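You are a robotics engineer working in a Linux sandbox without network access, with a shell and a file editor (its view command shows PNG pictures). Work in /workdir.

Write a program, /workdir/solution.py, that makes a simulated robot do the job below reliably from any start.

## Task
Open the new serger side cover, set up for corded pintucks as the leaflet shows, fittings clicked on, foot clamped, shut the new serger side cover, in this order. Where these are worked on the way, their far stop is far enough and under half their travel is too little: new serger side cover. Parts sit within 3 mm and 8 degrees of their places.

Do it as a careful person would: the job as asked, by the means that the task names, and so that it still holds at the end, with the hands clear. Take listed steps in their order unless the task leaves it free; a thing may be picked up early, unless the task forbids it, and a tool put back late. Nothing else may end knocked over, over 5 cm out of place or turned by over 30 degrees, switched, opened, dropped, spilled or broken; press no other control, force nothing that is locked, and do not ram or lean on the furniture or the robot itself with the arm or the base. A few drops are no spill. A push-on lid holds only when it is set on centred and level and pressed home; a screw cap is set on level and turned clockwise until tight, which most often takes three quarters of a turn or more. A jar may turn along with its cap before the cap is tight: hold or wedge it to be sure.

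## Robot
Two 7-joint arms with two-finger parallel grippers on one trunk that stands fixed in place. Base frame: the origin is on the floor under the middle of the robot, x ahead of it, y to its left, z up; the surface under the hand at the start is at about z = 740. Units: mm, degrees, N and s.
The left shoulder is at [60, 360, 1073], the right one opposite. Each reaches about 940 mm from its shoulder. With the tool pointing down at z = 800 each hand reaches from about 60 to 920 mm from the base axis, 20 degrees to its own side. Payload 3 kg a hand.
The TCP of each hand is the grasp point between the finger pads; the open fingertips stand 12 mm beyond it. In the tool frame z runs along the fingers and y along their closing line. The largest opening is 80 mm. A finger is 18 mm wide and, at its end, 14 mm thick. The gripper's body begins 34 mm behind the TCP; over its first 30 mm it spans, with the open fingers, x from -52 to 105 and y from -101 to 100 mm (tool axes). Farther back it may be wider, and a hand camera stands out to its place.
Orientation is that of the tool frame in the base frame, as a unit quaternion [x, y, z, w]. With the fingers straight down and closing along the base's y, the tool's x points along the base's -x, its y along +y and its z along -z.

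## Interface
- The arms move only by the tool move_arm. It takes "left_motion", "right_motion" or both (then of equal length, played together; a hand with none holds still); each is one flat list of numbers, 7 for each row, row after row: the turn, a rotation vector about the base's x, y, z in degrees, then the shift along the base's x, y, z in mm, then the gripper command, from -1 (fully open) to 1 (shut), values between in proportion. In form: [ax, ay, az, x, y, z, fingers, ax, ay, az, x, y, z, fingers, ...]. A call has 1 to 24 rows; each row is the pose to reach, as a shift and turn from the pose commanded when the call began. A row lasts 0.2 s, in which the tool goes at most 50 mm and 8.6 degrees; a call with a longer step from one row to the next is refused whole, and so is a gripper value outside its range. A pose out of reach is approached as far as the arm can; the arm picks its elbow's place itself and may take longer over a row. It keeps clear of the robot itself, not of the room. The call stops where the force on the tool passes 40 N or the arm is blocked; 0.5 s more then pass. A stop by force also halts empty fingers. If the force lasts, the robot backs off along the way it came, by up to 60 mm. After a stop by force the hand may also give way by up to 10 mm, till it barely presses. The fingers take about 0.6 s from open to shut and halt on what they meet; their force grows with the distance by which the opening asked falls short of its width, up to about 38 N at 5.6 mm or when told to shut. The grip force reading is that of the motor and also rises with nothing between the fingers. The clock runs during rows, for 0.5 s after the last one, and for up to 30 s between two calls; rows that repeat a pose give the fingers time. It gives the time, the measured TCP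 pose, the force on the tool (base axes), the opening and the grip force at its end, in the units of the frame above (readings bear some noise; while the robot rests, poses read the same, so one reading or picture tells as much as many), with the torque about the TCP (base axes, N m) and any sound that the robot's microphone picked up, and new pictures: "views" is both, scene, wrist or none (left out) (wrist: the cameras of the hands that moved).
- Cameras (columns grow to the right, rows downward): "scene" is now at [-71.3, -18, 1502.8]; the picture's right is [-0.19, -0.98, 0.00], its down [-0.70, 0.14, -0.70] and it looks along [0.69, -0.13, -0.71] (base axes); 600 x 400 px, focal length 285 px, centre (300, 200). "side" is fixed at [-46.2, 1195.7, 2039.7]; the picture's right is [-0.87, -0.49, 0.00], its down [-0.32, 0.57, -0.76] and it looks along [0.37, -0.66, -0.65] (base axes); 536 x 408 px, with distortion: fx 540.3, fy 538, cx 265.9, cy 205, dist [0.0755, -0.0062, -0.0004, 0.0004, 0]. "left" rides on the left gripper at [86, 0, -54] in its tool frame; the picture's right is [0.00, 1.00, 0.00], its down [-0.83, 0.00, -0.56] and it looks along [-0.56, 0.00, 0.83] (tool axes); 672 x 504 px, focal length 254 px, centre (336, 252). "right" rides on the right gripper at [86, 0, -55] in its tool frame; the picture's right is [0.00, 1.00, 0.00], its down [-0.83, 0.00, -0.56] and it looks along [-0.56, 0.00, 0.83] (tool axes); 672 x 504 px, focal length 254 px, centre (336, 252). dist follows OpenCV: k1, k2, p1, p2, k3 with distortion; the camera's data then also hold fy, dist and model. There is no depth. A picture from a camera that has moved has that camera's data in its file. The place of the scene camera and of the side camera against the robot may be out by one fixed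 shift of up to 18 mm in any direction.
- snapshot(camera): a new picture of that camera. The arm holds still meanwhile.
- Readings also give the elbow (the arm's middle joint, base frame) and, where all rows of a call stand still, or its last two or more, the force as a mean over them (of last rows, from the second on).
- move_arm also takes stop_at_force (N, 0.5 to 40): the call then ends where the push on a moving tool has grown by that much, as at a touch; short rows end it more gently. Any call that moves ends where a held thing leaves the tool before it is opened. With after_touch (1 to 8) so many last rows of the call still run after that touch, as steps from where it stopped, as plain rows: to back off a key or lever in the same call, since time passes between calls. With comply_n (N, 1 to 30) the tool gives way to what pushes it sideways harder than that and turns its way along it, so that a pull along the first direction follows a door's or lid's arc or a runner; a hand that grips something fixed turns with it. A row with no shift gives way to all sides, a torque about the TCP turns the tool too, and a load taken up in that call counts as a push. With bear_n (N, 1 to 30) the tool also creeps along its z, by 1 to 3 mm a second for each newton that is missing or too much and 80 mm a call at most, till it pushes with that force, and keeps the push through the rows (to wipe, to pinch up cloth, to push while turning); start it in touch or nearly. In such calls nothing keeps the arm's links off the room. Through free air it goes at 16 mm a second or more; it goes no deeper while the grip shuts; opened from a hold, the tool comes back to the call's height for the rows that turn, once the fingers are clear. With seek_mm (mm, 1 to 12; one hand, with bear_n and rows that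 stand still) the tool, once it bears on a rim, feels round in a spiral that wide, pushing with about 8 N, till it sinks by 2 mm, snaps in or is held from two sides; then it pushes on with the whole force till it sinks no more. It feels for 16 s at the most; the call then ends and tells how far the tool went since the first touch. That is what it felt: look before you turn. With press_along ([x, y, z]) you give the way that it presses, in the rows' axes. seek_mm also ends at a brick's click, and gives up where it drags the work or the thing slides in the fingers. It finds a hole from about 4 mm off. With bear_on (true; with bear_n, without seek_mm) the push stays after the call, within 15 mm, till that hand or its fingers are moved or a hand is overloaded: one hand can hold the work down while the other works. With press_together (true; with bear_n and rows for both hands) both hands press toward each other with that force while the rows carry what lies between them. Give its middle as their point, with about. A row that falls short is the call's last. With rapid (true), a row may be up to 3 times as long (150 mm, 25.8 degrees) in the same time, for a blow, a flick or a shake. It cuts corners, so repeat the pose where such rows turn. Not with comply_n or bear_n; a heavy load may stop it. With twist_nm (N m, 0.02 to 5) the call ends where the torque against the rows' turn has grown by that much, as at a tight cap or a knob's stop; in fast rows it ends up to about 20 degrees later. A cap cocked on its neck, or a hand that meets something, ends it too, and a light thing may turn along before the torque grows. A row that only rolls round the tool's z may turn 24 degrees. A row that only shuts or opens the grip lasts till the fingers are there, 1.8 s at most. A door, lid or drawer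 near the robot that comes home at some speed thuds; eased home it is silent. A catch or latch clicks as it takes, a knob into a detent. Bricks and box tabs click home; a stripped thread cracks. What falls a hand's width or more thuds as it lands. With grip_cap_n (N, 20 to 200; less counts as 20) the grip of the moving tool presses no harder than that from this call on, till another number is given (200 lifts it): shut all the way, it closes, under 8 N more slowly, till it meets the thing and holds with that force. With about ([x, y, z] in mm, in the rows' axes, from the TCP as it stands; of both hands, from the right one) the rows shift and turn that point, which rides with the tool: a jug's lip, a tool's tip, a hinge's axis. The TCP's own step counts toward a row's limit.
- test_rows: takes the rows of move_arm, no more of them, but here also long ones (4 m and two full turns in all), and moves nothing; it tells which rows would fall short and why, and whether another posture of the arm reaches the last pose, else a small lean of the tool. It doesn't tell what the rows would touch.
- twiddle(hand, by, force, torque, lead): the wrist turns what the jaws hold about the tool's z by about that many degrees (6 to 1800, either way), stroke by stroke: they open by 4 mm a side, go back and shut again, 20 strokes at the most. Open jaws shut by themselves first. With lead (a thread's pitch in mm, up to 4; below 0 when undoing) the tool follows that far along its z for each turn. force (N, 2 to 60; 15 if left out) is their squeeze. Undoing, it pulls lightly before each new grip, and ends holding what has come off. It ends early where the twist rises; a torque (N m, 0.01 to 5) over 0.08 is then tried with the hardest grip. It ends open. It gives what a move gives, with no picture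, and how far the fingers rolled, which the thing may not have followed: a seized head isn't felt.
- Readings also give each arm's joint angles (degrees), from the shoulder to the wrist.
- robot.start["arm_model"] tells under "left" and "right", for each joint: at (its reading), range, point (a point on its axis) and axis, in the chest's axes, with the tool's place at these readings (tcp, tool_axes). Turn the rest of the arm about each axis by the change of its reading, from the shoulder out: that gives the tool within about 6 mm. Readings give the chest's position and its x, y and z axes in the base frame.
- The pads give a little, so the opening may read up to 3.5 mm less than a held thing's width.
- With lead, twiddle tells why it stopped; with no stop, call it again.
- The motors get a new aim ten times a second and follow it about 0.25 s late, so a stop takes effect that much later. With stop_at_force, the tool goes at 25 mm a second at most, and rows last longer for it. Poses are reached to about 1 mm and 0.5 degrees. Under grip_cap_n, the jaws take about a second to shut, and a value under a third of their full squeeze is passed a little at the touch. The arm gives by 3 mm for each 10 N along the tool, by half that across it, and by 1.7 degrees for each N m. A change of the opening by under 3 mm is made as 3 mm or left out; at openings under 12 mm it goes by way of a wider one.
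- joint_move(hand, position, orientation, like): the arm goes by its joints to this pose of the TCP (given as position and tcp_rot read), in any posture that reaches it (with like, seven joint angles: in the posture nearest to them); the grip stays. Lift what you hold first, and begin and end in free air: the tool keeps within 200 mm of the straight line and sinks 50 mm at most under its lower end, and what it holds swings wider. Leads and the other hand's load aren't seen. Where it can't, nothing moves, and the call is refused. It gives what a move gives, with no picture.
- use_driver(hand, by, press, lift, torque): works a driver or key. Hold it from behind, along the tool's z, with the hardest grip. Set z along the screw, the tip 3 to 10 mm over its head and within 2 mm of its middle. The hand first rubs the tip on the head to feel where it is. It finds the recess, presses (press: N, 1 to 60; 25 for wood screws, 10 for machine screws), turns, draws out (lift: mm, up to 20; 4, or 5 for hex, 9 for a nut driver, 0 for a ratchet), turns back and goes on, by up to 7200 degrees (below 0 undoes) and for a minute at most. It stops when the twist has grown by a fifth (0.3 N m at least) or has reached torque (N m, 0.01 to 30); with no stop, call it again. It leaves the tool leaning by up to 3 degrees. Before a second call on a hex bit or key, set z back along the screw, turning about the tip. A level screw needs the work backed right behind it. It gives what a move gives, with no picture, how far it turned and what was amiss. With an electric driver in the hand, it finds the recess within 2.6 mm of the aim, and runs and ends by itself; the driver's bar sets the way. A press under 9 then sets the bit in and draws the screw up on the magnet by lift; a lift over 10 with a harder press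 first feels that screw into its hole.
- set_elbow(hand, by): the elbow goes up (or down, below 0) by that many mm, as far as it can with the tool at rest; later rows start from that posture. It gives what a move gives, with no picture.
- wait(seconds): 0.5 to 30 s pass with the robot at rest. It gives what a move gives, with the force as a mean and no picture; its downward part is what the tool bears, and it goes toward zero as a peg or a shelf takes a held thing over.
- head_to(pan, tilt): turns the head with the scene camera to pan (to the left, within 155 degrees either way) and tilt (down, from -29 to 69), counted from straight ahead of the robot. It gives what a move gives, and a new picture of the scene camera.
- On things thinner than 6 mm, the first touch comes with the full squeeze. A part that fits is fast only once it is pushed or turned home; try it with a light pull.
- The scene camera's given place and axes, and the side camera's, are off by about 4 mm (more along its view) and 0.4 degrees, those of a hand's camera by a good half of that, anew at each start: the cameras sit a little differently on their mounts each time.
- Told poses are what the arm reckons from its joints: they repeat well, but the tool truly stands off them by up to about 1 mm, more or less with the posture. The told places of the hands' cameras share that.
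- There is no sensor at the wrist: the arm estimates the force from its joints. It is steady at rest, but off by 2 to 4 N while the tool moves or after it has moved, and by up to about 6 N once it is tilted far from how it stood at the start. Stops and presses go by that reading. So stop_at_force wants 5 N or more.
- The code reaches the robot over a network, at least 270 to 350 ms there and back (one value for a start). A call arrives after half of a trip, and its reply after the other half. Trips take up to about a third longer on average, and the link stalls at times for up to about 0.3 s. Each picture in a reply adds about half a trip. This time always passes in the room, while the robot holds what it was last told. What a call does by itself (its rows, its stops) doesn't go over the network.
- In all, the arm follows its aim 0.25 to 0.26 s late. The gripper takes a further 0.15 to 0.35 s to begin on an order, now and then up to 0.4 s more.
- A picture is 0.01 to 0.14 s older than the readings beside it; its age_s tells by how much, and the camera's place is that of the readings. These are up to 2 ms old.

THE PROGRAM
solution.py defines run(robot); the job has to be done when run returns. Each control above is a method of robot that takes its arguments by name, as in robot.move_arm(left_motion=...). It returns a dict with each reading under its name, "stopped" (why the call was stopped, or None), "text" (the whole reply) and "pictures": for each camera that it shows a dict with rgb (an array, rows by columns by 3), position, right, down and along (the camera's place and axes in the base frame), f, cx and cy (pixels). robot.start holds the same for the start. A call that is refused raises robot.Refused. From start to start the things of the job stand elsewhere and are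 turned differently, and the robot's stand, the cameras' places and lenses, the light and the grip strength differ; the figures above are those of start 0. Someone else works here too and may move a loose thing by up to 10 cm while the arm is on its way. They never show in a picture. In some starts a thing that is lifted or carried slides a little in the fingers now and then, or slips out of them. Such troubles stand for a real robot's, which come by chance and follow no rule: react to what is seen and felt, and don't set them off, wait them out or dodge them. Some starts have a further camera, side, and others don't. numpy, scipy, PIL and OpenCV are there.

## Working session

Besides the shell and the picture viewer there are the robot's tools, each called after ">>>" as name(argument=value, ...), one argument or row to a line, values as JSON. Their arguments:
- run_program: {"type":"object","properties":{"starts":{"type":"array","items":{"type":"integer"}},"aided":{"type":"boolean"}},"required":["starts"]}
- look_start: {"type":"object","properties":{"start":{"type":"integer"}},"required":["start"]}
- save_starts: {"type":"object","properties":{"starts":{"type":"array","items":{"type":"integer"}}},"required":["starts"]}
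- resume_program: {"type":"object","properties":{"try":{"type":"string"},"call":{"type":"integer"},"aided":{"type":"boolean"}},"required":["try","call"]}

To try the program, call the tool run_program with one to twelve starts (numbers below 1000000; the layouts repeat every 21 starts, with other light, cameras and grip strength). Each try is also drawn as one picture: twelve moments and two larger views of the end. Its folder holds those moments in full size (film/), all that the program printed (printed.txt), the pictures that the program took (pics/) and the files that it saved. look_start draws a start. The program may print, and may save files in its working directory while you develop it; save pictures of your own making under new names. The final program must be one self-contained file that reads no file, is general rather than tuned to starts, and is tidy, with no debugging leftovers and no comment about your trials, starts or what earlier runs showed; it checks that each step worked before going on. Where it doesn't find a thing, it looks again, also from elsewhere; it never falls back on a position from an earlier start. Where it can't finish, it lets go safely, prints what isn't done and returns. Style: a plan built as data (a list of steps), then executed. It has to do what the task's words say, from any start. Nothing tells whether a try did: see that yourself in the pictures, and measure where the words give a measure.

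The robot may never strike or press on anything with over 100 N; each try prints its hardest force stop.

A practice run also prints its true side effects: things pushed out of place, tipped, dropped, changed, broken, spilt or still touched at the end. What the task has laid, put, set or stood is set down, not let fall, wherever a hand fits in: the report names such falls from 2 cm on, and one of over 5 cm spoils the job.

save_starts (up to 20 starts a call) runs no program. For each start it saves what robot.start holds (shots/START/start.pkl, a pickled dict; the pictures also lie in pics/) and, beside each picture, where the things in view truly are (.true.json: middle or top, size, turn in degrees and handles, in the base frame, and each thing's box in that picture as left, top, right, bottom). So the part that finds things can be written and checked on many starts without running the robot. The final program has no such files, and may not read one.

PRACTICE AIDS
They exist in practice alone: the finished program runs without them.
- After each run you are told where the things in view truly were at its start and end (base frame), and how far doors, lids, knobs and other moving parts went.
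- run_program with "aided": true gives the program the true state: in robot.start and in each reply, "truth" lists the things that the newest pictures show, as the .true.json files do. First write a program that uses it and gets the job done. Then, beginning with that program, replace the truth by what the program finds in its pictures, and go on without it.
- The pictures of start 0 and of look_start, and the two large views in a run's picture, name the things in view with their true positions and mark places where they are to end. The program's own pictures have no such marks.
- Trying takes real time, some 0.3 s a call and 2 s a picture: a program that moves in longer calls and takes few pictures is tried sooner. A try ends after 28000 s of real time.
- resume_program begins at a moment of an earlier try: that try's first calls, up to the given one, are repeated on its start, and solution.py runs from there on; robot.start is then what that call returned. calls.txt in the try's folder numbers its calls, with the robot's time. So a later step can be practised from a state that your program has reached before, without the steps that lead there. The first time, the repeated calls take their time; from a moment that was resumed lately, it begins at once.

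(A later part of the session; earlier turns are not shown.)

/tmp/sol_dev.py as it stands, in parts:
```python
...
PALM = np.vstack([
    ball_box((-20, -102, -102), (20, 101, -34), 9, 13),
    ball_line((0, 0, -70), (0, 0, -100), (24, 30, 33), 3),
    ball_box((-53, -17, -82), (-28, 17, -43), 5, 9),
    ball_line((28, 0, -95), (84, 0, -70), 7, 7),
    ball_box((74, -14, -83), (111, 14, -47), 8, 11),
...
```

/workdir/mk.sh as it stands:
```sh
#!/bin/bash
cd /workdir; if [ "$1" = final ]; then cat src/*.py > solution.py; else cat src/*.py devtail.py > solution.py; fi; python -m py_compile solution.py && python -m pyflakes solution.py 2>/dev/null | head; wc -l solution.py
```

View /workdir/v/hand2.png

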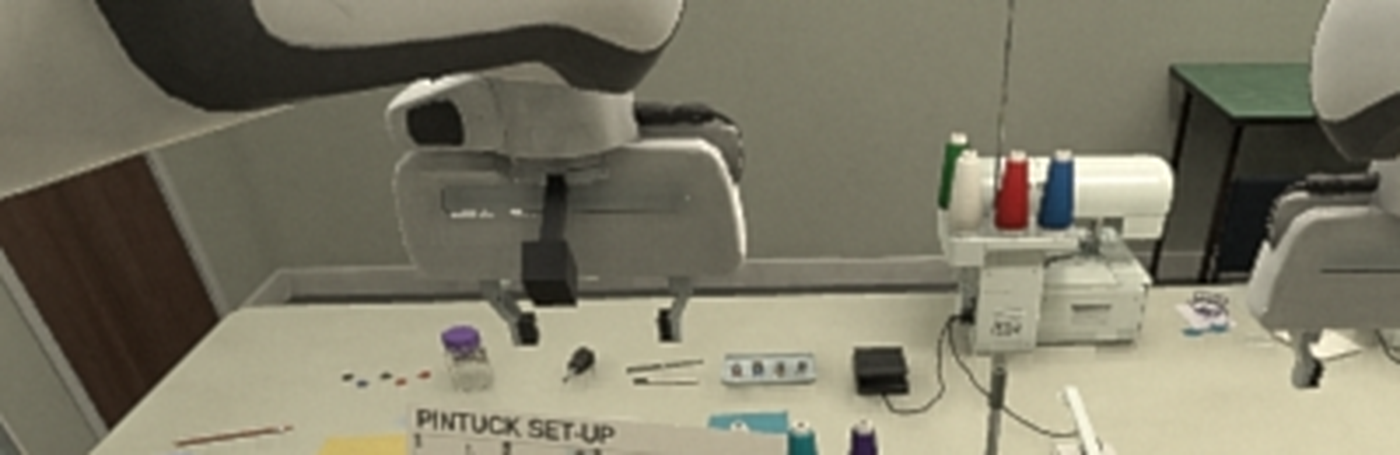

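```bash
cd /workdir
grep -n "hand_balls\|PALM\|FINGER\b" src/*.py devtail.py t_choose.py t_sim.py t_state.py; cat t_choose.py; cat src/e_eye.py | sed -n 1,60p
```

```text
src/b_body.py:18:PALM = np.vstack([
src/b_body.py:28:FINGER = np.vstack([
src/b_body.py:36:def hand_balls(gap):
src/b_body.py:37:    finger = FINGER + (0, gap / 2, 0, 0)
src/b_body.py:38:    return np.vstack([PALM, finger, finger * (1, -1, 1, 1)])
src/d_hand.py:45:        return np.vstack([hand_balls(max(self.gap, self.opening)), self.load])
src/i_stance.py:47:            bodies = swept(carried(hand_balls(opening), tool), shifts_along([way]))
src/i_stance.py:49:                yield 2 * clearance(part.kind.body, bodies[:, :len(PALM)]).min(), way
src/i_stance.py:60:        own, poses = hand_balls(grasp.opening), [place @ tool for place in places]
src/i_stance.py:62:        bounds = np.min([clearance(solids, bodies, ROOMY), 2 * clearance(ground, bodies[:, :len(PALM)], ROOMY),
src/j_work.py:117:        if opening > hand.gap and clearance(self.obstacles(hand), carried(hand_balls(opening), hand.pose)) < 3:
from t_fit import *
import time,built
from t_state import state,worst
def run_of(s): return sorted(glob.glob(f'runs/0[34]*_start{s}/state_*.b64'),key=lambda f:(f[5:8] not in('042','039','036','037'),f[5:8],-int(f.split('_')[-1][:-4])))
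def bench_of(s):
    fs=run_of(s);last=fs[-1].split('/')[1];ns=sorted(int(f.split('_')[-1][:-4]) for f in fs if f.split('/')[1]==last)
    b=next(b for b in (state(last,n).bench for n in ns[1:]) if b.clutter)
    for k,p in truth(s):
        if k in('foot',) and b.parts[k].pose is None: b.parts[k].pose=p
    return b
H=('holder 1','holder 2','holder 3')
JOBS=[(('foot',),None,FOOT_READY),(('guide',),None,GUIDE_READY),(H,1,DECK),(H,0,DECK),(H,2,DECK),(('yellow cone',),1,DECK+4),(('orange cone',),0,DECK+4),(('blue cone',),2,DECK+4),(('reel',),3,DECK),(('cap',),3,DECK+36),(('bar',),None,None)]
def targets(b,names,pin,h):
    if pin is not None:
        seat=b.seat(pin,h);return [seat]+[seat.raised(8),seat.raised(17)]*(names==H)
    if h is not None: return [Spot([b.serger@h],('bed','cover top'),12)]
    return [Spot([b.serger@level(*MAST,MAST_TOP-35,90+a)],('mast',),55,0.03*abs(a)) for a in range(-180,180,20)]
def tl(R): return math.copysign(math.degrees(math.acos(-R[2,2])),tilt_of(R))
def told(leg):
    _,p,a,c=leg;o=c.spot.offset
    return ("~"*int(a.grasp.slack>0)+f"{a.hand.side[0].upper()}{tl(a.pose.R):.0f}"+(f">{tl(c.pose.R):.0f}" if abs(tl(a.pose.R)-tl(c.pose.R))>1 else '')+f"({a.score:.0f}{'s'*(len(a.loaded)>1)},{c.score:.0f})"+(f'^{o.p[2]:.0f}' if o.p[2]>1 and o.R[2,2]>0.9999 else '')+(f'L{math.degrees(math.acos(o.R[2,2])):.0f}' if o.R[2,2]<0.9999 else '')).replace('(12,12)','')
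def legs(rig,b,names,pin,h):
    T=targets(b,names,pin,h);out=[];parts=[b.parts[n] for n in names if b.parts[n].loose]
    for rep in range(5):
        try: leg=Chooser(b,(rig.right,rig.left)).next_leg(parts,T)
        except Trouble as t: out.append('!!');break
        leg.part.pose=leg.leave.place;done=leg.leave.spot in T
        out.append(('ASIDE' if leg.part not in parts else '')+told(leg)+('' if done else '@'+leg.leave.spot.ground[0][0]+'u'*(not leg.part.pose.upright))+(f'a{leg.leave.spot.cost/.03:.0f}' if done and h is None else ''))
        if done: leg.part.loose=False;return '+'.join(out)
    parts[0].pose,parts[0].loose=T[0].poses[0],False
    return '+'.join(out)
if __name__=='__main__':
  for s in map(int,sys.argv[1:]):
    rig=Rig(Fake(s));b=bench_of(s);line=[];t0=time.time()
    for k,job in enumerate(JOBS):
        if k==2: b.cover=55;b.parts['foot'].pose=b.serger@FOOT_SEAT;b.parts['guide'].pose=b.serger@GUIDE_SEAT
        line.append(job[0][0][:3]+':'+legs(rig,b,*job))
    print(s,' '.join(line),f'{time.time()-t0:.0f}s',flush=True)


# ---------------------------------------------------------------- seeing

COLOURS = {"red": (0.70, 0.25, 0.26), "orange": (0.52, 0.25, 0.09), "yellow": (0.56, 0.45, 0.11),
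           "blue": (0.15, 0.30, 0.43), "purple": (0.17, 0.08, 0.25), "wood": (0.80, 0.63, 0.47)}
DARKEST = {"grey": 0.54, "black": 0.25}


class View:
    """A picture from a hand's camera."""

    def __init__(self, hand, picture):
        axes = np.array([picture[name] for name in ("right", "down", "along")], float).T
        self.hand, self.told = hand, Pose(hand.pose.at(HAND_CAMERA.p), Rotation.from_matrix(axes).as_matrix())
        self.pose, self.tool, self.gap = self.told @ hand.correction, hand.pose, hand.gap
        self.focal, self.centre = picture["f"], vec(picture["cx"], picture["cy"]) - 0.5
        self.raw = np.asarray(picture["rgb"], np.uint8)
        self.clear = self.uncovered(hand.gap)
        shown = self.raw[self.clear][::7].astype(np.float32)
        sums = shown.sum(1)
        self.white = np.median(shown[sums >= np.percentile(sums, 75)], axis=0)
        self.masks = {}

    def uncovered(self, gap):
        """Where the hand's own fingers and body don't hide the room."""
        mask = np.ones(self.raw.shape[:2], np.uint8)
        pieces = [corners((-20, -40, -40), (21, 40, -33))]
        for side in (1, -1):
            pad = corners((-10, -1, -7), (10, 15, 13))
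            shank = np.vstack([corners((-11, 4, -7), (11, 15, -5)), corners((-12, 10, -36), (12, 29, -30))])
            pieces += [(piece + (0, gap / 2, 0)) * (1, side, 1) for piece in (pad, shank)]
        for piece in pieces:
            local = HAND_CAMERA.local(piece)
            pixels = local[:, :2] / local[:, 2:] * self.focal + self.centre
            cv2.fillConvexPoly(mask, cv2.convexHull(pixels.round().astype(np.int32)), 0)
        mask[int(self.centre[1] + 0.8 * self.focal):] = 0
        return cv2.erode(mask, np.ones((5, 5), np.uint8), borderValue=0) > 0

    def project(self, points):
        """The pixels of points; those behind the camera fall far outside the picture."""
        local = self.pose.local(points)
        depth = local[..., 2:]
        return np.where(depth > 10, local[..., :2] / np.maximum(depth, 10) * self.focal + self.centre, -1e4)

    def rays(self, pixels):
        flat = (np.asarray(pixels, float) - self.centre) / self.focal
        return unit(np.concatenate([flat, np.ones_like(flat[..., :1])], -1) @ self.pose.R.T)

    def at_height(self, pixels, z):
        rays = self.rays(pixels)
        return self.pose.p + rays * (z - self.pose.p[2]) / np.minimum(rays[..., 2:], -1e-3)

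    def shows(self, pixels, mask=None):
        """Whether the pixels lie in the uncovered part of the picture, or in a mask."""
        rows, columns = self.clear.shape
        column, row = np.moveaxis(np.clip(pixels + 0.5, 0, (columns - 1, rows - 1)).astype(int), -1, 0)
        return (self.clear if mask is None else mask)[row, column]

    def covered_by(self, solids):
```

```bash
cd /workdir && export OMP_NUM_THREADS=1 && ./mk.sh && cat built.py && cp -r src /tmp/src_069 && (python t_choose.py $(seq 0 10) > /tmp/ch_old_a.txt 2>&1 & python t_choose.py $(seq 11 20) > /tmp/ch_old_b.txt 2>&1; wait); cat /tmp/ch_old_a.txt /tmp/ch_old_b.txt | cut -c1-230
```

```text
2639 solution.py
"""Sets a serger up for corded pintucks with two arms.

Lengths are in mm, angles in degrees, forces in N. Places on the serger are given in its own
frame (u to its back, v to its left, z up from the floor), whose origin is on the side cover's hinge.
"""
import collections
import contextlib
import copy
import functools
import itertools
import math
import re

import cv2
import numpy as np
from scipy import ndimage
from scipy.optimize import least_squares
from scipy.sparse.csgraph import dijkstra
from scipy.spatial import cKDTree, distance_matrix
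from scipy.spatial.transform import Rotation

X, Y, Z = np.eye(3)
TABLE = 740.0
CHANCE = np.random.default_rng(1)


class Trouble(Exception):
    """A step did not do what it should."""


class Refusal(Trouble):
    """The robot hasn't begun on an order."""


# ---------------------------------------------------------------- geometry

def vec(*values):
    return np.array(values, float)


def unit(v):
    v = np.asarray(v, float)
    return v / np.linalg.norm(v, axis=-1, keepdims=True)


def turn(axis, degrees):
    """The rotation matrix about a unit axis."""
    a = math.radians(degrees)
    k = np.array([[0, -axis[2], axis[1]], [axis[2], 0, -axis[0]], [-axis[1], axis[0], 0]])
    return np.eye(3) + math.sin(a) * k + (1 - math.cos(a)) * k @ k


def rotation_vector(matrix):
    """Axis times angle, in degrees."""
    return np.degrees(cv2.Rodrigues(np.ascontiguousarray(matrix))[0].ravel())


def from_vector(degrees):
    return cv2.Rodrigues(np.radians(np.asarray(degrees, float)))[0]


def heading(v):
    return math.degrees(math.atan2(v[1], v[0]))


def wrapped(degrees):
    return (degrees + 180.0) % 360.0 - 180.0


def corners(low, high):
    return np.array(list(itertools.product(*zip(low, high))), float)


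def rings(*profile, count=28):
    """The corners of a round piece, from (radius, height) pairs."""
    around = np.arange(count) * 2 * math.pi / count
    return np.array([(r * math.cos(a), r * math.sin(a), z) for r, z in profile for a in around])


def grid(low, high, spacing):
    x, y = np.meshgrid(*[np.arange(a, b + spacing / 2, spacing) for a, b in zip(low[:2], high[:2])], indexing="ij")
    return np.stack([x, y, 0 * x], -1)


class Pose:
    """A place and an orientation; also the frame that they span."""

    def __init__(self, p, R=np.eye(3)):
        self.p, self.R = np.array(p, float), np.array(R, float)

    def __matmul__(self, other):
        return Pose(self.at(other.p), self.R @ other.R)

    def at(self, points):
        return np.asarray(points, float) @ self.R.T + self.p

    def local(self, points):
        return (np.asarray(points, float) - self.p) @ self.R

    def inverse(self):
        return Pose(-self.p @ self.R, self.R.T)

    def shifted(self, by):
        return Pose(self.p + by, self.R)

    def backed(self, by):
        return self.shifted(-by * self.R[:, 2])

    @property
    def upright(self):
        return self.R[2, 2] > 0.95

    @property
    def yaw(self):
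        return heading(self.R[:, 0])


ORIGIN = Pose((0, 0, 0))


def level(x, y, z, yaw=0.0):
    return Pose((x, y, z), turn(Z, yaw))


def pointing(azimuth, tilt):
    """Tool axes with a level closing line, the fingers tilted from straight down toward the azimuth.

    The camera is under the fingers when the tilt is positive, and over them when it is negative.
    """
    return turn(Z, azimuth) @ turn(Y, 180.0 - tilt)


def placed(R, point, tip):
    """The tool pose that brings a spot of the tool to a point."""
    return Pose(point - R @ vec(*tip), R)


def tipped(point, azimuth, tilt):
    """The tool's pose with the fingers leaning toward the azimuth, and the lower edge of their tips at a point."""
    return placed(pointing(azimuth + 180 * (tilt < 0), tilt), point, (math.copysign(9, tilt), 0, 12))


def spun(pose, degrees, centre):
    """A pose turned about the upright line through a point."""
    return Pose(centre, turn(Z, degrees)) @ pose.shifted(-centre)


def all_round(pose, centre, step):
    return [spun(pose, yaw, centre) for yaw in range(0, 360, step)]


def between(a, b, step=45.0, swing=8.0, fewest=1):
    """Poses along the straight way from a to b, without a."""
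    w = rotation_vector(b.R @ a.R.T)
    n = max(fewest, math.ceil(np.linalg.norm(b.p - a.p) / step), math.ceil(np.linalg.norm(w) / swing))
    return [Pose(a.p + (b.p - a.p) * k / n, from_vector(w * k / n) @ a.R) for k in range(1, n + 1)]


def sweep(way, step=20.0, swing=6.0):
    """The same along a way from pose to pose, with its start."""
    return [way[0], *(pose for a, b in zip(way, way[1:]) for pose in between(a, b, step, swing))]


# ---------------------------------------------------------------- the robot's body

def ball_box(low, high, radius, spacing):
    """Balls (x, y, z, radius) that line a box from inside."""
    axes = [np.linspace(a + radius, b - radius, math.ceil((b - a - 2 * radius) / spacing) + 1)
            for a, b in zip(low, high)]
    grid = np.stack(np.meshgrid(*axes, indexing="ij"), -1).reshape(-1, 3)
    outer = ((grid == grid.min(0)) | (grid == grid.max(0))).any(1)
    return np.c_[grid[outer], np.full(outer.sum(), radius)]


def ball_line(a, b, radius, count):
    centres = np.linspace(a, b, count, axis=-2)
    return np.concatenate([centres, np.broadcast_to(radius, centres.shape[:-1])[..., None]], -1)


PALM = np.vstack([
    ball_box((-20, -102, -102), (20, 101, -34), 9, 13),
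    ball_line((0, 0, -70), (0, 0, -100), (24, 30, 33), 3),
    ball_box((-53, -17, -82), (-28, 17, -43), 5, 9),
    ball_line((28, 0, -95), (84, 0, -70), 7, 7),
    ball_box((74, -14, -83), (111, 14, -47), 8, 11),
    ball_line((0, 0, -148), (0, 0, -240), 46, 5),
    [(34 * math.cos(a), 34 * math.sin(a), -118, 11) for a in np.arange(16) * math.pi / 8],
    ball_line((0, 45, -128), (0, 70, -128), 24, 2),
    ball_line((0, -45, -114), (0, -92, -114), 10, 4)])
FINGER = np.vstack([
    ball_box((-9, 0, -6), (9, 14, 12), 2.5, 6.5),
    ball_line((-5, 14, -10), (-5, 21, -28), 5.5, 3),
    ball_line((5, 14, -10), (5, 21, -28), 5.5, 3)])
PAD_MIDDLE = (0, 0, 3)
HAND_CAMERA = Pose((86, 0, -54), np.array([[0, 1, 0], [-0.827, 0, -0.5622], [-0.5622, 0, 0.827]]).T)


def hand_balls(gap):
    finger = FINGER + (0, gap / 2, 0, 0)
    return np.vstack([PALM, finger, finger * (1, -1, 1, 1)])


def carried(balls, pose):
    return np.c_[pose.at(balls[:, :3]), balls[:, 3]]


def swept(balls, shifts):
    """Sets of balls at each of the shifts; the shifts are counted by the last axis but two."""
    return balls[..., None, :, :] + np.pad(shifts, [(0, 0)] * (np.ndim(shifts) - 1) + [(0, 1)])[..., None, :]


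def shifts_along(way):
    """Shifts at short steps from none through those of the way."""
    return np.vstack([np.linspace(a, b, int(np.linalg.norm(b - a) / 15) + 2) for a, b in zip([0 * Z, *way], way)])


class Chain:
    """Kinematics of one arm. Postures are rows of seven joint angles, and come in stacks."""

    STRAIN = vec(0.3, 0.2, 1.5, 0.0, 0.2, 0.0, 0.05)
    FOLD = 171.0
    SEEDS = np.random.default_rng(0).uniform((-40, 0, -70, 80, -160, 0, -205), (100, 60, 70, 150, 160, 90, 115),
                                             (120, 7))

    def __init__(self, model, chest):
        self.zero = np.array(model["at"], float)
        self.low, self.high = np.array(model["range"], float).T
        self.high[3] = min(self.high[3], self.FOLD)
        self.points = chest.at(model["point"])
        self.axes = unit(np.array(model["axis"], float) @ chest.R.T)
        self.crosses = np.cross(np.eye(3), self.axes[:, None])
        axes = Rotation.from_matrix(np.array(model["tool_axes"], float).T).as_matrix()
        self.tool = chest @ Pose(model["tcp"], axes)
        self.handed = -np.sign(model["point"][0][1])

    def forward(self, postures):
        """The tool's places and axes, and a point on each joint's axis with that axis."""
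        angles = np.radians(postures - self.zero)[..., None, None]
        turns = np.eye(3) + np.sin(angles) * self.crosses + (1 - np.cos(angles)) * (self.crosses @ self.crosses)
        R, t = np.eye(3), np.zeros(3)
        points, axes = np.empty((2, *np.shape(postures), 3))
        for i in range(7):
            points[..., i, :], axes[..., i, :] = R @ self.points[i] + t, R @ self.axes[i]
            R = R @ turns[..., i, :, :]
            t = points[..., i, :] - R @ self.points[i]
        return R @ self.tool.p + t, R @ self.tool.R, points, axes

    def poses(self, postures):
        return [Pose(p, R) for p, R in zip(*self.forward(postures)[:2])]

    def solve(self, pose, postures, rounds=8):
        """The postures nearest to the given ones that reach a pose, and which of them do."""
        low, high = np.minimum(self.low + 3, postures), np.maximum(self.high - 3, postures)
        for _ in range(rounds):
            p, R, points, axes = self.forward(postures)
            twist = Rotation.from_matrix(pose.R @ R.swapaxes(1, 2)).as_rotvec()
            error = np.c_[(pose.p - p) / 400, twist][..., None]
            there = np.abs(error).max((1, 2)) < 0.002
            if there.all():
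                break
            slopes = np.concatenate([np.cross(axes, p[:, None] - points) / 400, axes], -1)
            for _ in range(2):
                damped = slopes.swapaxes(1, 2) @ slopes + 4e-4 * np.eye(6)
                step = np.degrees(slopes @ np.linalg.solve(damped, error))[..., 0]
                slopes[((postures <= low) & (step < 0)) | ((postures >= high) & (step > 0))] = 0
            postures = np.clip(postures + step / np.maximum(np.abs(step).max(1, keepdims=True) / 25, 1), low, high)
        return postures, there

    def follow(self, poses, postures):
        """The rows of postures in which the arm goes through the poses, from those postures that it can."""
        rows = np.reshape(postures, (-1, 1, 7))
        for pose in poses:
            if len(rows):
                postures, there = self.solve(pose, rows[:, -1])
                smooth = np.abs(postures - rows[:, -1]).max(1) < 20
                rows = np.concatenate([rows, postures[:, None]], 1)[there & smooth]
        return rows[:, 1:]

    def reaching(self, pose):
        """Postures of all kinds that reach a pose."""
        postures, there = self.solve(pose, self.SEEDS, 22)
        return postures[there & (np.abs(postures[:, 2]) < 110)]

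    def strain(self, postures):
        """How unnatural postures are; it rises steeply near the joints' limits."""
        shares = (2 * postures - self.low - self.high) / (self.high - self.low)
        return (self.STRAIN * shares ** 2 + 0.7 * shares ** 16).sum(-1)

    def fold_room(self, postures):
        """How far the wrist keeps from the shoulder, whose housing juts toward it when the upper arm is rolled."""
        return 5.5 * (self.FOLD - postures[..., 3] - 11 * np.sin(np.radians(postures[..., 2])) ** 2)

    def spare(self, pose):
        """How much farther the arm could stretch."""
        to_shoulder = self.points[0] - pose.backed(207).p
        along = to_shoulder @ pose.R[:, 2]
        return 712 - math.hypot(along, math.sqrt(to_shoulder @ to_shoulder - along ** 2) - 88)

    def balls(self, postures):
        """Balls that hold the elbow, the forearm and the wrist. The forearm is cranked inward."""
        _, _, points, axes = self.forward(postures)
        elbow, wrist, inward = points[..., 3, :], points[..., 5, :], axes[..., 5, :] * self.handed
        back = axes[..., 4, :] * np.sign(np.sum(axes[..., 4, :] * (elbow - wrist), -1, keepdims=True))
        lines = [(wrist, wrist + 78 * inward, 54, 3),
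                 (wrist + 80 * inward + 50 * back, wrist + 50 * inward + 190 * back, 48, 4),
                 (wrist + 230 * back, wrist + 330 * back, 62, 3),
                 (elbow - 50 * axes[..., 3, :], elbow + 50 * axes[..., 3, :], 66, 2)]
        return np.concatenate([ball_line(*line) for line in lines], -2)


# ---------------------------------------------------------------- things in the way

def joined(a, b):
    """The signed distance to a corner, from the signed distances to its two faces."""
    return np.hypot(np.maximum(a, 0), np.maximum(b, 0)) + np.minimum(np.maximum(a, b), 0)


class Solid:
    """Something that fills part of the box of the given half sizes round its frame's origin."""

    def __init__(self, frame, half):
        self.frame, self.half = frame, vec(*half)
        reach = np.abs(frame.R) @ self.half
        self.low, self.high = frame.p - reach, frame.p + reach

    def moved(self, pose):
        other = copy.copy(self)
        Solid.__init__(other, pose @ self.frame, self.half)
        return other

    def corners(self):
        return self.frame.at(corners(-self.half, self.half))


class Block(Solid):
    """A box between two corners, its edges along y rounded."""

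    def __init__(self, low, high, rounding=0.0):
        super().__init__(Pose((vec(*low) + high) / 2), (vec(*high) - low) / 2)
        self.rounding = rounding

    def distance(self, points):
        d = np.abs(self.frame.local(points)) - self.half
        return joined(joined(d[..., 0] + self.rounding, d[..., 2] + self.rounding) - self.rounding, d[..., 1])

    def balls(self):
        return carried(ball_box(-self.half, self.half, min(*self.half, 4), 10), self.frame)


class Post(Solid):
    """A cylinder or cone on its foot."""

    def __init__(self, foot, height, radius, top_radius=None):
        self.radii = radius, top_radius or radius
        super().__init__(Pose(vec(*foot) + height / 2 * Z), (max(self.radii), max(self.radii), height / 2))

    def radius(self, z):
        return np.interp(z, (-self.half[2], self.half[2]), self.radii)

    def distance(self, points):
        x, y, z = np.moveaxis(self.frame.local(points), -1, 0)
        return joined(np.hypot(x, y) - self.radius(z), np.abs(z) - self.half[2])

    def balls(self):
        size = min(*self.half, 3)
        heights = np.linspace(size - self.half[2], self.half[2] - size, math.ceil((self.half[2] - size) / 6) + 1)
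        points = rings(*[(self.radius(z) - size, z) for z in heights], count=1 if self.half[0] <= size else 14)
        return np.c_[self.frame.at(points), np.full(len(points), size)]


class Relief:
    """Things of no known shape, given as heights over a grid on the table."""

    def __init__(self, cells, heights):
        self.spacing = cells[1, 0, 0] - cells[0, 0, 0]
        self.low, self.high = cells[0, 0] + TABLE * Z, cells[-1, -1] + max(heights.max(), TABLE) * Z
        levels = np.arange(TABLE, self.high[2] + 80, self.spacing)
        self.field = ndimage.distance_transform_edt(levels > heights[..., None], self.spacing) - self.spacing / 2

    def distance(self, points):
        return ndimage.map_coordinates(self.field, (points - self.low).T / self.spacing, order=1, mode="nearest")


class Balls:
    """A body made of balls."""

    def __init__(self, balls):
        self.balls = balls
        self.low, self.high = (balls[:, :3] - balls[:, 3:]).min(0), (balls[:, :3] + balls[:, 3:]).max(0)
< truncated lines 391-2268 >
...ntextmanager
    def by_the_toe(self, hand, pose):
        """Grips the foot's toe just over the plate, from the tool's pose for that. Gives the lift to slide it with."""
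        back = self.bench.serger.R @ vec(-25, 0, 15)
        self.open_to(hand, 30)
        self.travel(hand, pose.shifted(back), [pose])
        hand.go_exactly(pose.shifted(4 * Z), step=8)
        hand.touch(pose.shifted(-4 * Z), 1)
        lift = (hand.pose.p[2] - pose.p[2] + 0.3) * Z
        with self.reaching_in(hand, back):
            hand.go_exactly(pose.shifted(lift))
            self.close_on(hand, "foot", 18)
            try:
                yield lift + 0.4 * Z
            finally:
                moved = hand.pose @ TOE_GRASP.inverse()
                self.parts["foot"].pose = level(*moved.p[:2], BED, moved.yaw)

    def slide_foot(self):
        hand, foot, serger = self.right, self.parts["foot"], self.bench.serger
        if not foot.is_at(serger @ FOOT_SEAT, 25):
            self.lay("foot", FOOT_READY)
        self.see_at_plate(hand, foot)
        pose, goal = foot.pose @ TOE_GRASP, self.bench.plate @ FOOT_SEAT @ TOE_GRASP
        for _ in range(4):
            with self.by_the_toe(hand, pose) as lift:
                if (np.abs((goal.p - pose.p) @ serger.R[:, :2]) > (22, 3)).any():
                    hand.go_exactly(goal.shifted(lift - 20 * serger.R[:, 0]), step=2, stop_at_force=15)
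                hand.go_exactly(goal.shifted(lift), step=1.5, stop_at_force=15)
            seen = self.see_at_plate(hand, foot)
            error = FOOT_SEAT.p - seen.p
            if (np.abs(error[:2]) < (0.8, 1.1)).all() and abs(seen.yaw - FOOT_SEAT.yaw) < 2.5:
                return
            pose, goal = goal, goal.shifted(serger.R @ (error * (1, 1, 0)))
        raise Trouble("the foot doesn't come to its place under the presser bar")

    def lever_push(self, angle, lift=0.0):
        u, _, z = Pose(LEVER_PIVOT, turn(Y, -angle)).at((-23, 0, 0))
        return self.bench.serger @ tipped(vec(u - 10, 37.2, z + 8 + lift), -90, -78)

    def clamp_foot(self):
        hand, aside = self.left, 35 * self.bench.serger.R[:, 1]
        self.open_to(hand, 0)
        self.travel(hand, self.lever_push(0, 12).shifted(aside), [self.lever_push(0), self.lever_push(60)])
        hand.go_exactly(self.lever_push(0, 6), step=6, stop_at_force=9)
        heard = len(self.rig.sounds)
        with self.reaching_in(hand, self.lever_push(45, 6), self.lever_push(45, 8).shifted(aside)):
            hand.play([self.lever_push(angle) for angle in range(0, 41, 3)])
            for angle in range(45, 90, 6):
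                clicked = self.rig.heard(heard)
                if not hand.go(self.lever_push(angle), step=1.3) or clicked:
                    break
        if not self.rig.heard(heard):
            raise Trouble("the lever hasn't clicked down")

    def try_foot(self):
        """Tries the foot with a light pull and push, which also draws its pin into the notch from just beside it."""
        hand, foot = self.right, self.parts["foot"]
        error = FOOT_SEAT.p[0] - self.see_at_plate(hand, foot).p[0]
        onward = math.copysign(1, error) * self.bench.serger.R[:, 0]
        with self.by_the_toe(hand, foot.pose @ TOE_GRASP):
            start, reached = hand.aim, []
            for by in (3, -2, 3):
                hand.go(start.shifted((abs(error) + by) * onward), step=1)
                reached.append(hand.pose.p @ onward)
            hand.go(start.shifted(abs(error) * onward), step=1)
        if np.ptp(reached) > 2.2 or (np.abs(self.see_at_plate(hand, foot).p - FOOT_SEAT.p)[:2] > (0.9, 1.8)).any():
            raise Trouble("the foot isn't held")
        foot.loose = False

    def drop_in_guide(self, hand, tilt):
        """Takes the guide by its tube, the only grip that has room at the pocket, and lowers it in."""
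        guide, seat = self.parts["guide"], self.bench.plate @ GUIDE_SEAT
        pose = by_the_tube(guide.pose, tilt, 6)
        self.open_to(hand, 14)
        self.travel(hand, pose.shifted(25 * Z), [pose, by_the_tube(seat, tilt, 16), by_the_tube(seat, tilt, 6)])
        hand.go_exactly(pose.shifted(12 * Z), step=8)
        hand.must_go(pose.shifted(3 * Z), step=4)
        hand.touch(pose.shifted(-4 * Z), 0.7, 5)
        height = 6.6 + hand.pose.p[2] - pose.p[2]
        with self.reaching_in(hand, pose.shifted(25 * Z)):
            if abs(height - 6.4) > 2.5:
                raise Trouble("the fingers don't come down beside the guide's tube")
            hand.go(by_the_tube(guide.pose, tilt, height))
            self.close_on(hand, "guide", 9.5)
            self.hold = Hold(hand, guide, pose)
        goal = by_the_tube(seat, tilt, height)
        hand.must_go(hand.aim.shifted(4 * Z), goal.shifted(10 * Z), step=9)
        for offset in ((0, 0), (-1.2, 0), (1.2, 0), (0, 1.2), (0, -1.2), (-2.4, 0), (2.4, 0)):
            if self.set_down(goal.shifted(seat.R @ vec(*offset[::-1], 0)), 7) < 3.5:
                break
        self.let_go(15, hand.pose.shifted(22 * Z))

    def guide_hand(self):
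        """The hand that has room to carry the guide into its pocket, and how it leans for that."""
        def room(hand, tilt):
            way = [by_the_tube(self.bench.serger @ place, tilt, 10) for place in (GUIDE_READY, GUIDE_SEAT)]
            return min(hand.arm_room(self.bench.solids(), way), GOOD)
        return max(((self.right, 40), (self.left, -53)), key=lambda pair: room(*pair))

    def seat_guide(self):
        guide, serger, (hand, tilt) = self.parts["guide"], self.bench.serger, self.guide_hand()
        if guide.loose and not guide.is_at(serger @ GUIDE_SEAT, 8, 90):
            self.lay("guide", GUIDE_READY)
        if guide.loose and np.linalg.norm((self.see_at_plate(hand, guide).p - GUIDE_SEAT.p)[:2]) > 4:
            self.drop_in_guide(hand, tilt)
        if guide.loose:
            top = tipped(guide.pose.at((4, 0, 15.3)), serger.yaw, tilt)
            hand.grip(0)
            if np.linalg.norm(hand.pose.p - top.p) > 30:
                self.travel(hand, top.shifted(20 * Z), [top])
            if not self.press_on(hand, top):
                raise Trouble("the guide hasn't snapped in")
        guide.pose, guide.loose = self.bench.plate @ GUIDE_SEAT, False

    def mount(self, names, pin, height, snaps=False):
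        """Puts one of the named parts on a pin. A holder may slide down the last bit, where no hand fits in."""
        parts, seat = [self.parts[name] for name in names if self.parts[name].loose], self.bench.seat(pin, height)
        seats = [seat] + [seat.raised(8), seat.raised(17)] * (names is HOLDERS)
        there = [part for part in parts if not snaps and part.is_at(seat.poses[0], 4)]
        if parts:
            (there[0] if there else self.bring(parts, seats, snaps)).loose = False

    def in_mast(self, angle, rise, cost):
        return Spot([self.bench.serger @ level(*MAST, MAST_TOP - BAR_DEPTH, 90 + angle)], ("mast",), rise, cost)

    def raise_bar(self):
        bar = self.parts["bar"]
        masts = [self.in_mast(angle, BAR_DEPTH + 20, 0.03 * abs(angle)) for angle in range(-180, 180, 20)]
        if bar.loose and not bar.is_at(masts[0].poses[0], 4):
            self.bring([bar], masts)

    def bar_askew(self):
        self.inspect(self.parts["bar"])
        return wrapped(self.parts["bar"].pose.yaw - self.bench.serger.yaw - 90)

    def swing_bar(self, askew):
        """Turns the bar in the mast, as far toward its place as a hand gets. If it has snapped in, it is drawn up."""
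        bar, heard = self.parts["bar"], len(self.rig.sounds)
        masts = [self.in_mast(share * askew, 0, 6 * share) for share in (0, 0.3, 0.55, 0.75)]
        _, _, take, leave = self.chooser().next_leg([bar], masts)
        hand, angle = take.hand, wrapped(leave.place.yaw - bar.pose.yaw)
        arc = [spun(take.pose, part, bar.pose.p) for part in np.linspace(0, angle, int(abs(angle) / 4) + 2)]
        while len(arc) > 3 and hand.arm_room(self.bench.solids(), arc) < 0:
            del arc[-2:]
        pose = self.approach(bar, take, arc)
        arc, lift = [pose @ take.pose.inverse() @ turned for turned in arc], 0 * Z if bar.loose else 16 * Z
        with self.reaching_in(hand, take.empty):
            hand.touch(pose, 6, 12)
            self.close_on(hand, "thread bar", take.grasp.gap)
            hand.must_go(pose.shifted(lift), step=2)
            hand.play([turned.shifted(lift) for turned in arc + arc[-1:]])
            hand.touch(hand.aim.shifted(-lift), 2)
            bar.pose = spun(bar.pose, heading(hand.pose.R[:, 2]) - heading(pose.R[:, 2]), bar.pose.p)
            bar.loose = not self.rig.heard(heard)

    def turn_bar(self):
        self.raise_bar()
        for _ in range(6):
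            askew = self.bar_askew()
            if abs(askew) < (3 if self.parts["bar"].loose else 6):
                return
            self.swing_bar(askew)
        raise Trouble("the thread bar doesn't come round")

    def click_bar(self):
        hand, bar = self.right, self.parts["bar"]
        if bar.loose:
            crown = bar.located().pose.at((0, 0, 177))
            tops = (tipped(crown, azimuth, tilt)
                    for tilt in (-50, -65, -35) for azimuth in self.bench.serger.yaw + vec(0, 20, 40, -20))
            self.open_to(hand, 0)
            top = next((top for top in tops if self.try_travel(hand, top.shifted(25 * Z), [top])), None)
            bar.loose = not (top and self.press_on(hand, top))
        self.turn_bar()
        if bar.loose:
            raise Trouble("the thread bar hasn't snapped in")

    def stand_clear(self):
        for hand in (self.left, self.right):
            self.park(hand)


# ---------------------------------------------------------------- the plan

PLAN = [
    ("look the table over", Job.survey),
    ("lay the foot ready on the needle plate", Job.lay, "foot", FOOT_READY),
    ("lay the guide ready on the bed", Job.lay, "guide", GUIDE_READY),
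    ("open the side cover", Job.swing_cover, COVER_TRAVEL),
    ("slide the foot under the presser bar", Job.slide_foot),
    ("clamp the foot with the lever", Job.clamp_foot),
    ("try the foot with a light pull", Job.try_foot),
    ("click the guide into its pocket", Job.seat_guide),
    ("put a cone holder on the middle pin", Job.mount, HOLDERS, 1, DECK),
    ("put a cone holder on the left pin", Job.mount, HOLDERS, 0, DECK),
    ("put a cone holder on the right pin", Job.mount, HOLDERS, 2, DECK),
    ("put the yellow cone on the middle pin", Job.mount, ["yellow cone"], 1, DECK + 4),
    ("put the orange cone on the left pin", Job.mount, ["orange cone"], 0, DECK + 4),
    ("put the blue cone on the right pin", Job.mount, ["blue cone"], 2, DECK + 4),
    ("put the cord reel on the front pin", Job.mount, ["reel"], 3, DECK),
    ("click the cap on over the reel", Job.mount, ["cap"], 3, DECK + 36, True),
    ("stand the thread bar in the mast", Job.raise_bar),
    ("turn the bar's long arm to the left", Job.turn_bar),
    ("click the bar home", Job.click_bar),
    ("shut the side cover", Job.swing_cover, 0.0),
    ("take the hands clear", Job.stand_clear)]
TRIES = 12


def carry_out(job, title, action, *arguments):
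    """Does one step, beginning anew after each trouble. False if it can't be done."""
    for attempt in range(TRIES):
        try:
            job.whim = min(attempt, 3.0)
            if attempt:
                job.recover()
            action(job, *arguments)
            print(f"done: {title}")
            return True
        except Exception as trouble:
            print(f"trouble: {title}: {trouble}")
    return False


def run(robot):
    job = Job(robot)
    for number, step in enumerate(PLAN):
        if not carry_out(job, *step):
            for action in (job.free_hands, job.stand_clear):
                    action()
            print("not done:", "; ".join(title for title, *_ in PLAN[number:]))
            return
0 foo:L35(9,7) gui:L30(12,11) hol:R10 hol:R10 hol:R40(6s,11) yel:R0 ora:R0 blu:R0 ree:R-60(12,6) cap:R10(12,11) bar:R-90>90a60 16s
1 foo:L35(8,7) gui:L30(12,11) hol:R10 hol:R10 hol:R10 yel:R0 ora:R10 blu:R40(12s,12) ree:R-60(12,6) cap:R10(12,11) bar:R-90a0 16s
2 foo:L35(8,7) gui:L30(3,11) hol:R40(12,11)^17 hol:R-10(12,11) hol:R-10(12,7) yel:R-50(12,9) ora:R-20(12,11) blu:R30 ree:R-60(12,6) cap:R10(12,11) bar:R-90(11,11)a0 45s
3 foo:L30(9,5) gui:L30(12,11) hol:R10 hol:R10 hol:R10 yel:R0 ora:R0 blu:R20(11s,12) ree:R-60(12s,6) cap:R10(12,11) bar:R90>-90a0 15s
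4 foo:L30(9,5) gui:L30(12,11) hol:R10 hol:R10 hol:ASIDER0@t+R30(12s,12) yel:R0 ora:R0 blu:R0 ree:R-60(12,6) cap:R10(12,11) bar:R-90>90a40 15s
5 foo:L30(9,5) gui:L30(12,11) hol:R10 hol:R10 hol:R10 yel:R0 ora:R0 blu:R10 ree:R-60(12,6) cap:R10(12,11) bar:R-89a0 20s
6 foo:L35(9,7) gui:L30(12,11) hol:R10 hol:R10 hol:R10 yel:R0 ora:R0 blu:R50(12s,12) ree:R-60(12s,6) cap:R10(12,11) bar:R-90>90(7,12)a40 13s
7 foo:L35(8,7) gui:L30(12,11) hol:R10 hol:R10 hol:R10 yel:R0 ora:R0 blu:R40(12s,12) ree:R-60(12,6) cap:R10(12,11) bar:R-90>90a60 13s
8 foo:L30(9,5) gui:L30(12,11) hol:R10 hol:R10 hol:R10 yel:R0 ora:R0 blu:R0 ree:R-60(12,6) cap:R20 bar:R-90a0 25s
9 foo:L35(8,7) gui:L30(12,11) hol:L-30 hol:R-10 hol:R-50(7s,12) yel:R50(12,10) ora:R10 blu:R10 ree:R-60(12,6) cap:R10(12,11) bar:R-90>90a40 29s
10 foo:L30(9,5) gui:L30(12,11) hol:R10 hol:R10 hol:R10 yel:R0 ora:R0 blu:R0 ree:R-60(12,6) cap:R10(12,11) bar:R-90>90(8,12)a40 16s
11 foo:L35(9,7) gui:L30(12,11) hol:R10 hol:R10 hol:R30(12s,12) yel:R0 ora:R0 blu:R0 ree:R-60(12,6) cap:R10(12,11) bar:R-90>90a40 13s
12 foo:L30(9,5) gui:L30(7,11) hol:R10 hol:R10 hol:R10 yel:R0 ora:R0 blu:R20(12s,12) ree:R-60(12,6) cap:R10(12,11) bar:R90>-90(11,12)a0 13s
13 foo:L35(8,7) gui:L30(12,11) hol:R0@b+L40(12,11)^17 hol:R10@b+L-30(11,11) hol:R-40(12,11)^17 yel:R0@b+L50 ora:R-50 blu:R50 ree:R-20(12,4) cap:R10(12,11) bar:R-90(11,11)a0 68s
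14 foo:L20(7,12)@b+L30(12,6) gui:L30(12,11) hol:L30 hol:R-10 hol:R10(12,8) yel:R50(12,10) ora:R10 blu:R30(12s,12) ree:R-60(12,6) cap:R10(12,11) bar:R-89>90(9,12)a20 31s
15 foo:L35(8,7) gui:L30(12,11) hol:L20 hol:R-10 hol:R0(12,11) yel:R50(12,10) ora:R10 blu:R10 ree:R-60(12s,6) cap:R10(12,11) bar:R-90>90a80 27s
16 foo:L30(9,5) gui:L30(12,11) hol:R10 hol:R10 hol:R10 yel:R0 ora:R0 blu:R0 ree:R-60(12s,6) cap:R20 bar:R-90(11,12)a0 25s
17 foo:L35(9,7) gui:L30(12,11) hol:R30(12,4) hol:R-10(12,11) hol:R30(12,4) yel:R50 ora:R20 blu:R40(12s,11) ree:R-20(12,4) cap:R10(12,11) bar:R-90>90a60 46s
18 foo:L35(9,7) gui:L30(12,11) hol:L20(11,12) hol:R-10 hol:R-50 yel:R50(12,10) ora:R10 blu:R40(10s,12) ree:R-60(12,6) cap:R10(12,11) bar:R-90a0 23s
19 foo:L30(9,5) gui:L30(12,11) hol:R10 hol:R10 hol:ASIDER20@t+R20(12s,12) yel:R0 ora:R0 blu:R20 ree:R-60(12s,6) cap:R10(12,11) bar:R-90(11,12)a0 41s
20 foo:L35(8,7) gui:L30(12,11) hol:R10 hol:R10 hol:R10(11s,12) yel:R0 ora:R0 blu:R0 ree:R-60(12s,6) cap:R10(12,11) bar:R-90>90a20 13s
```

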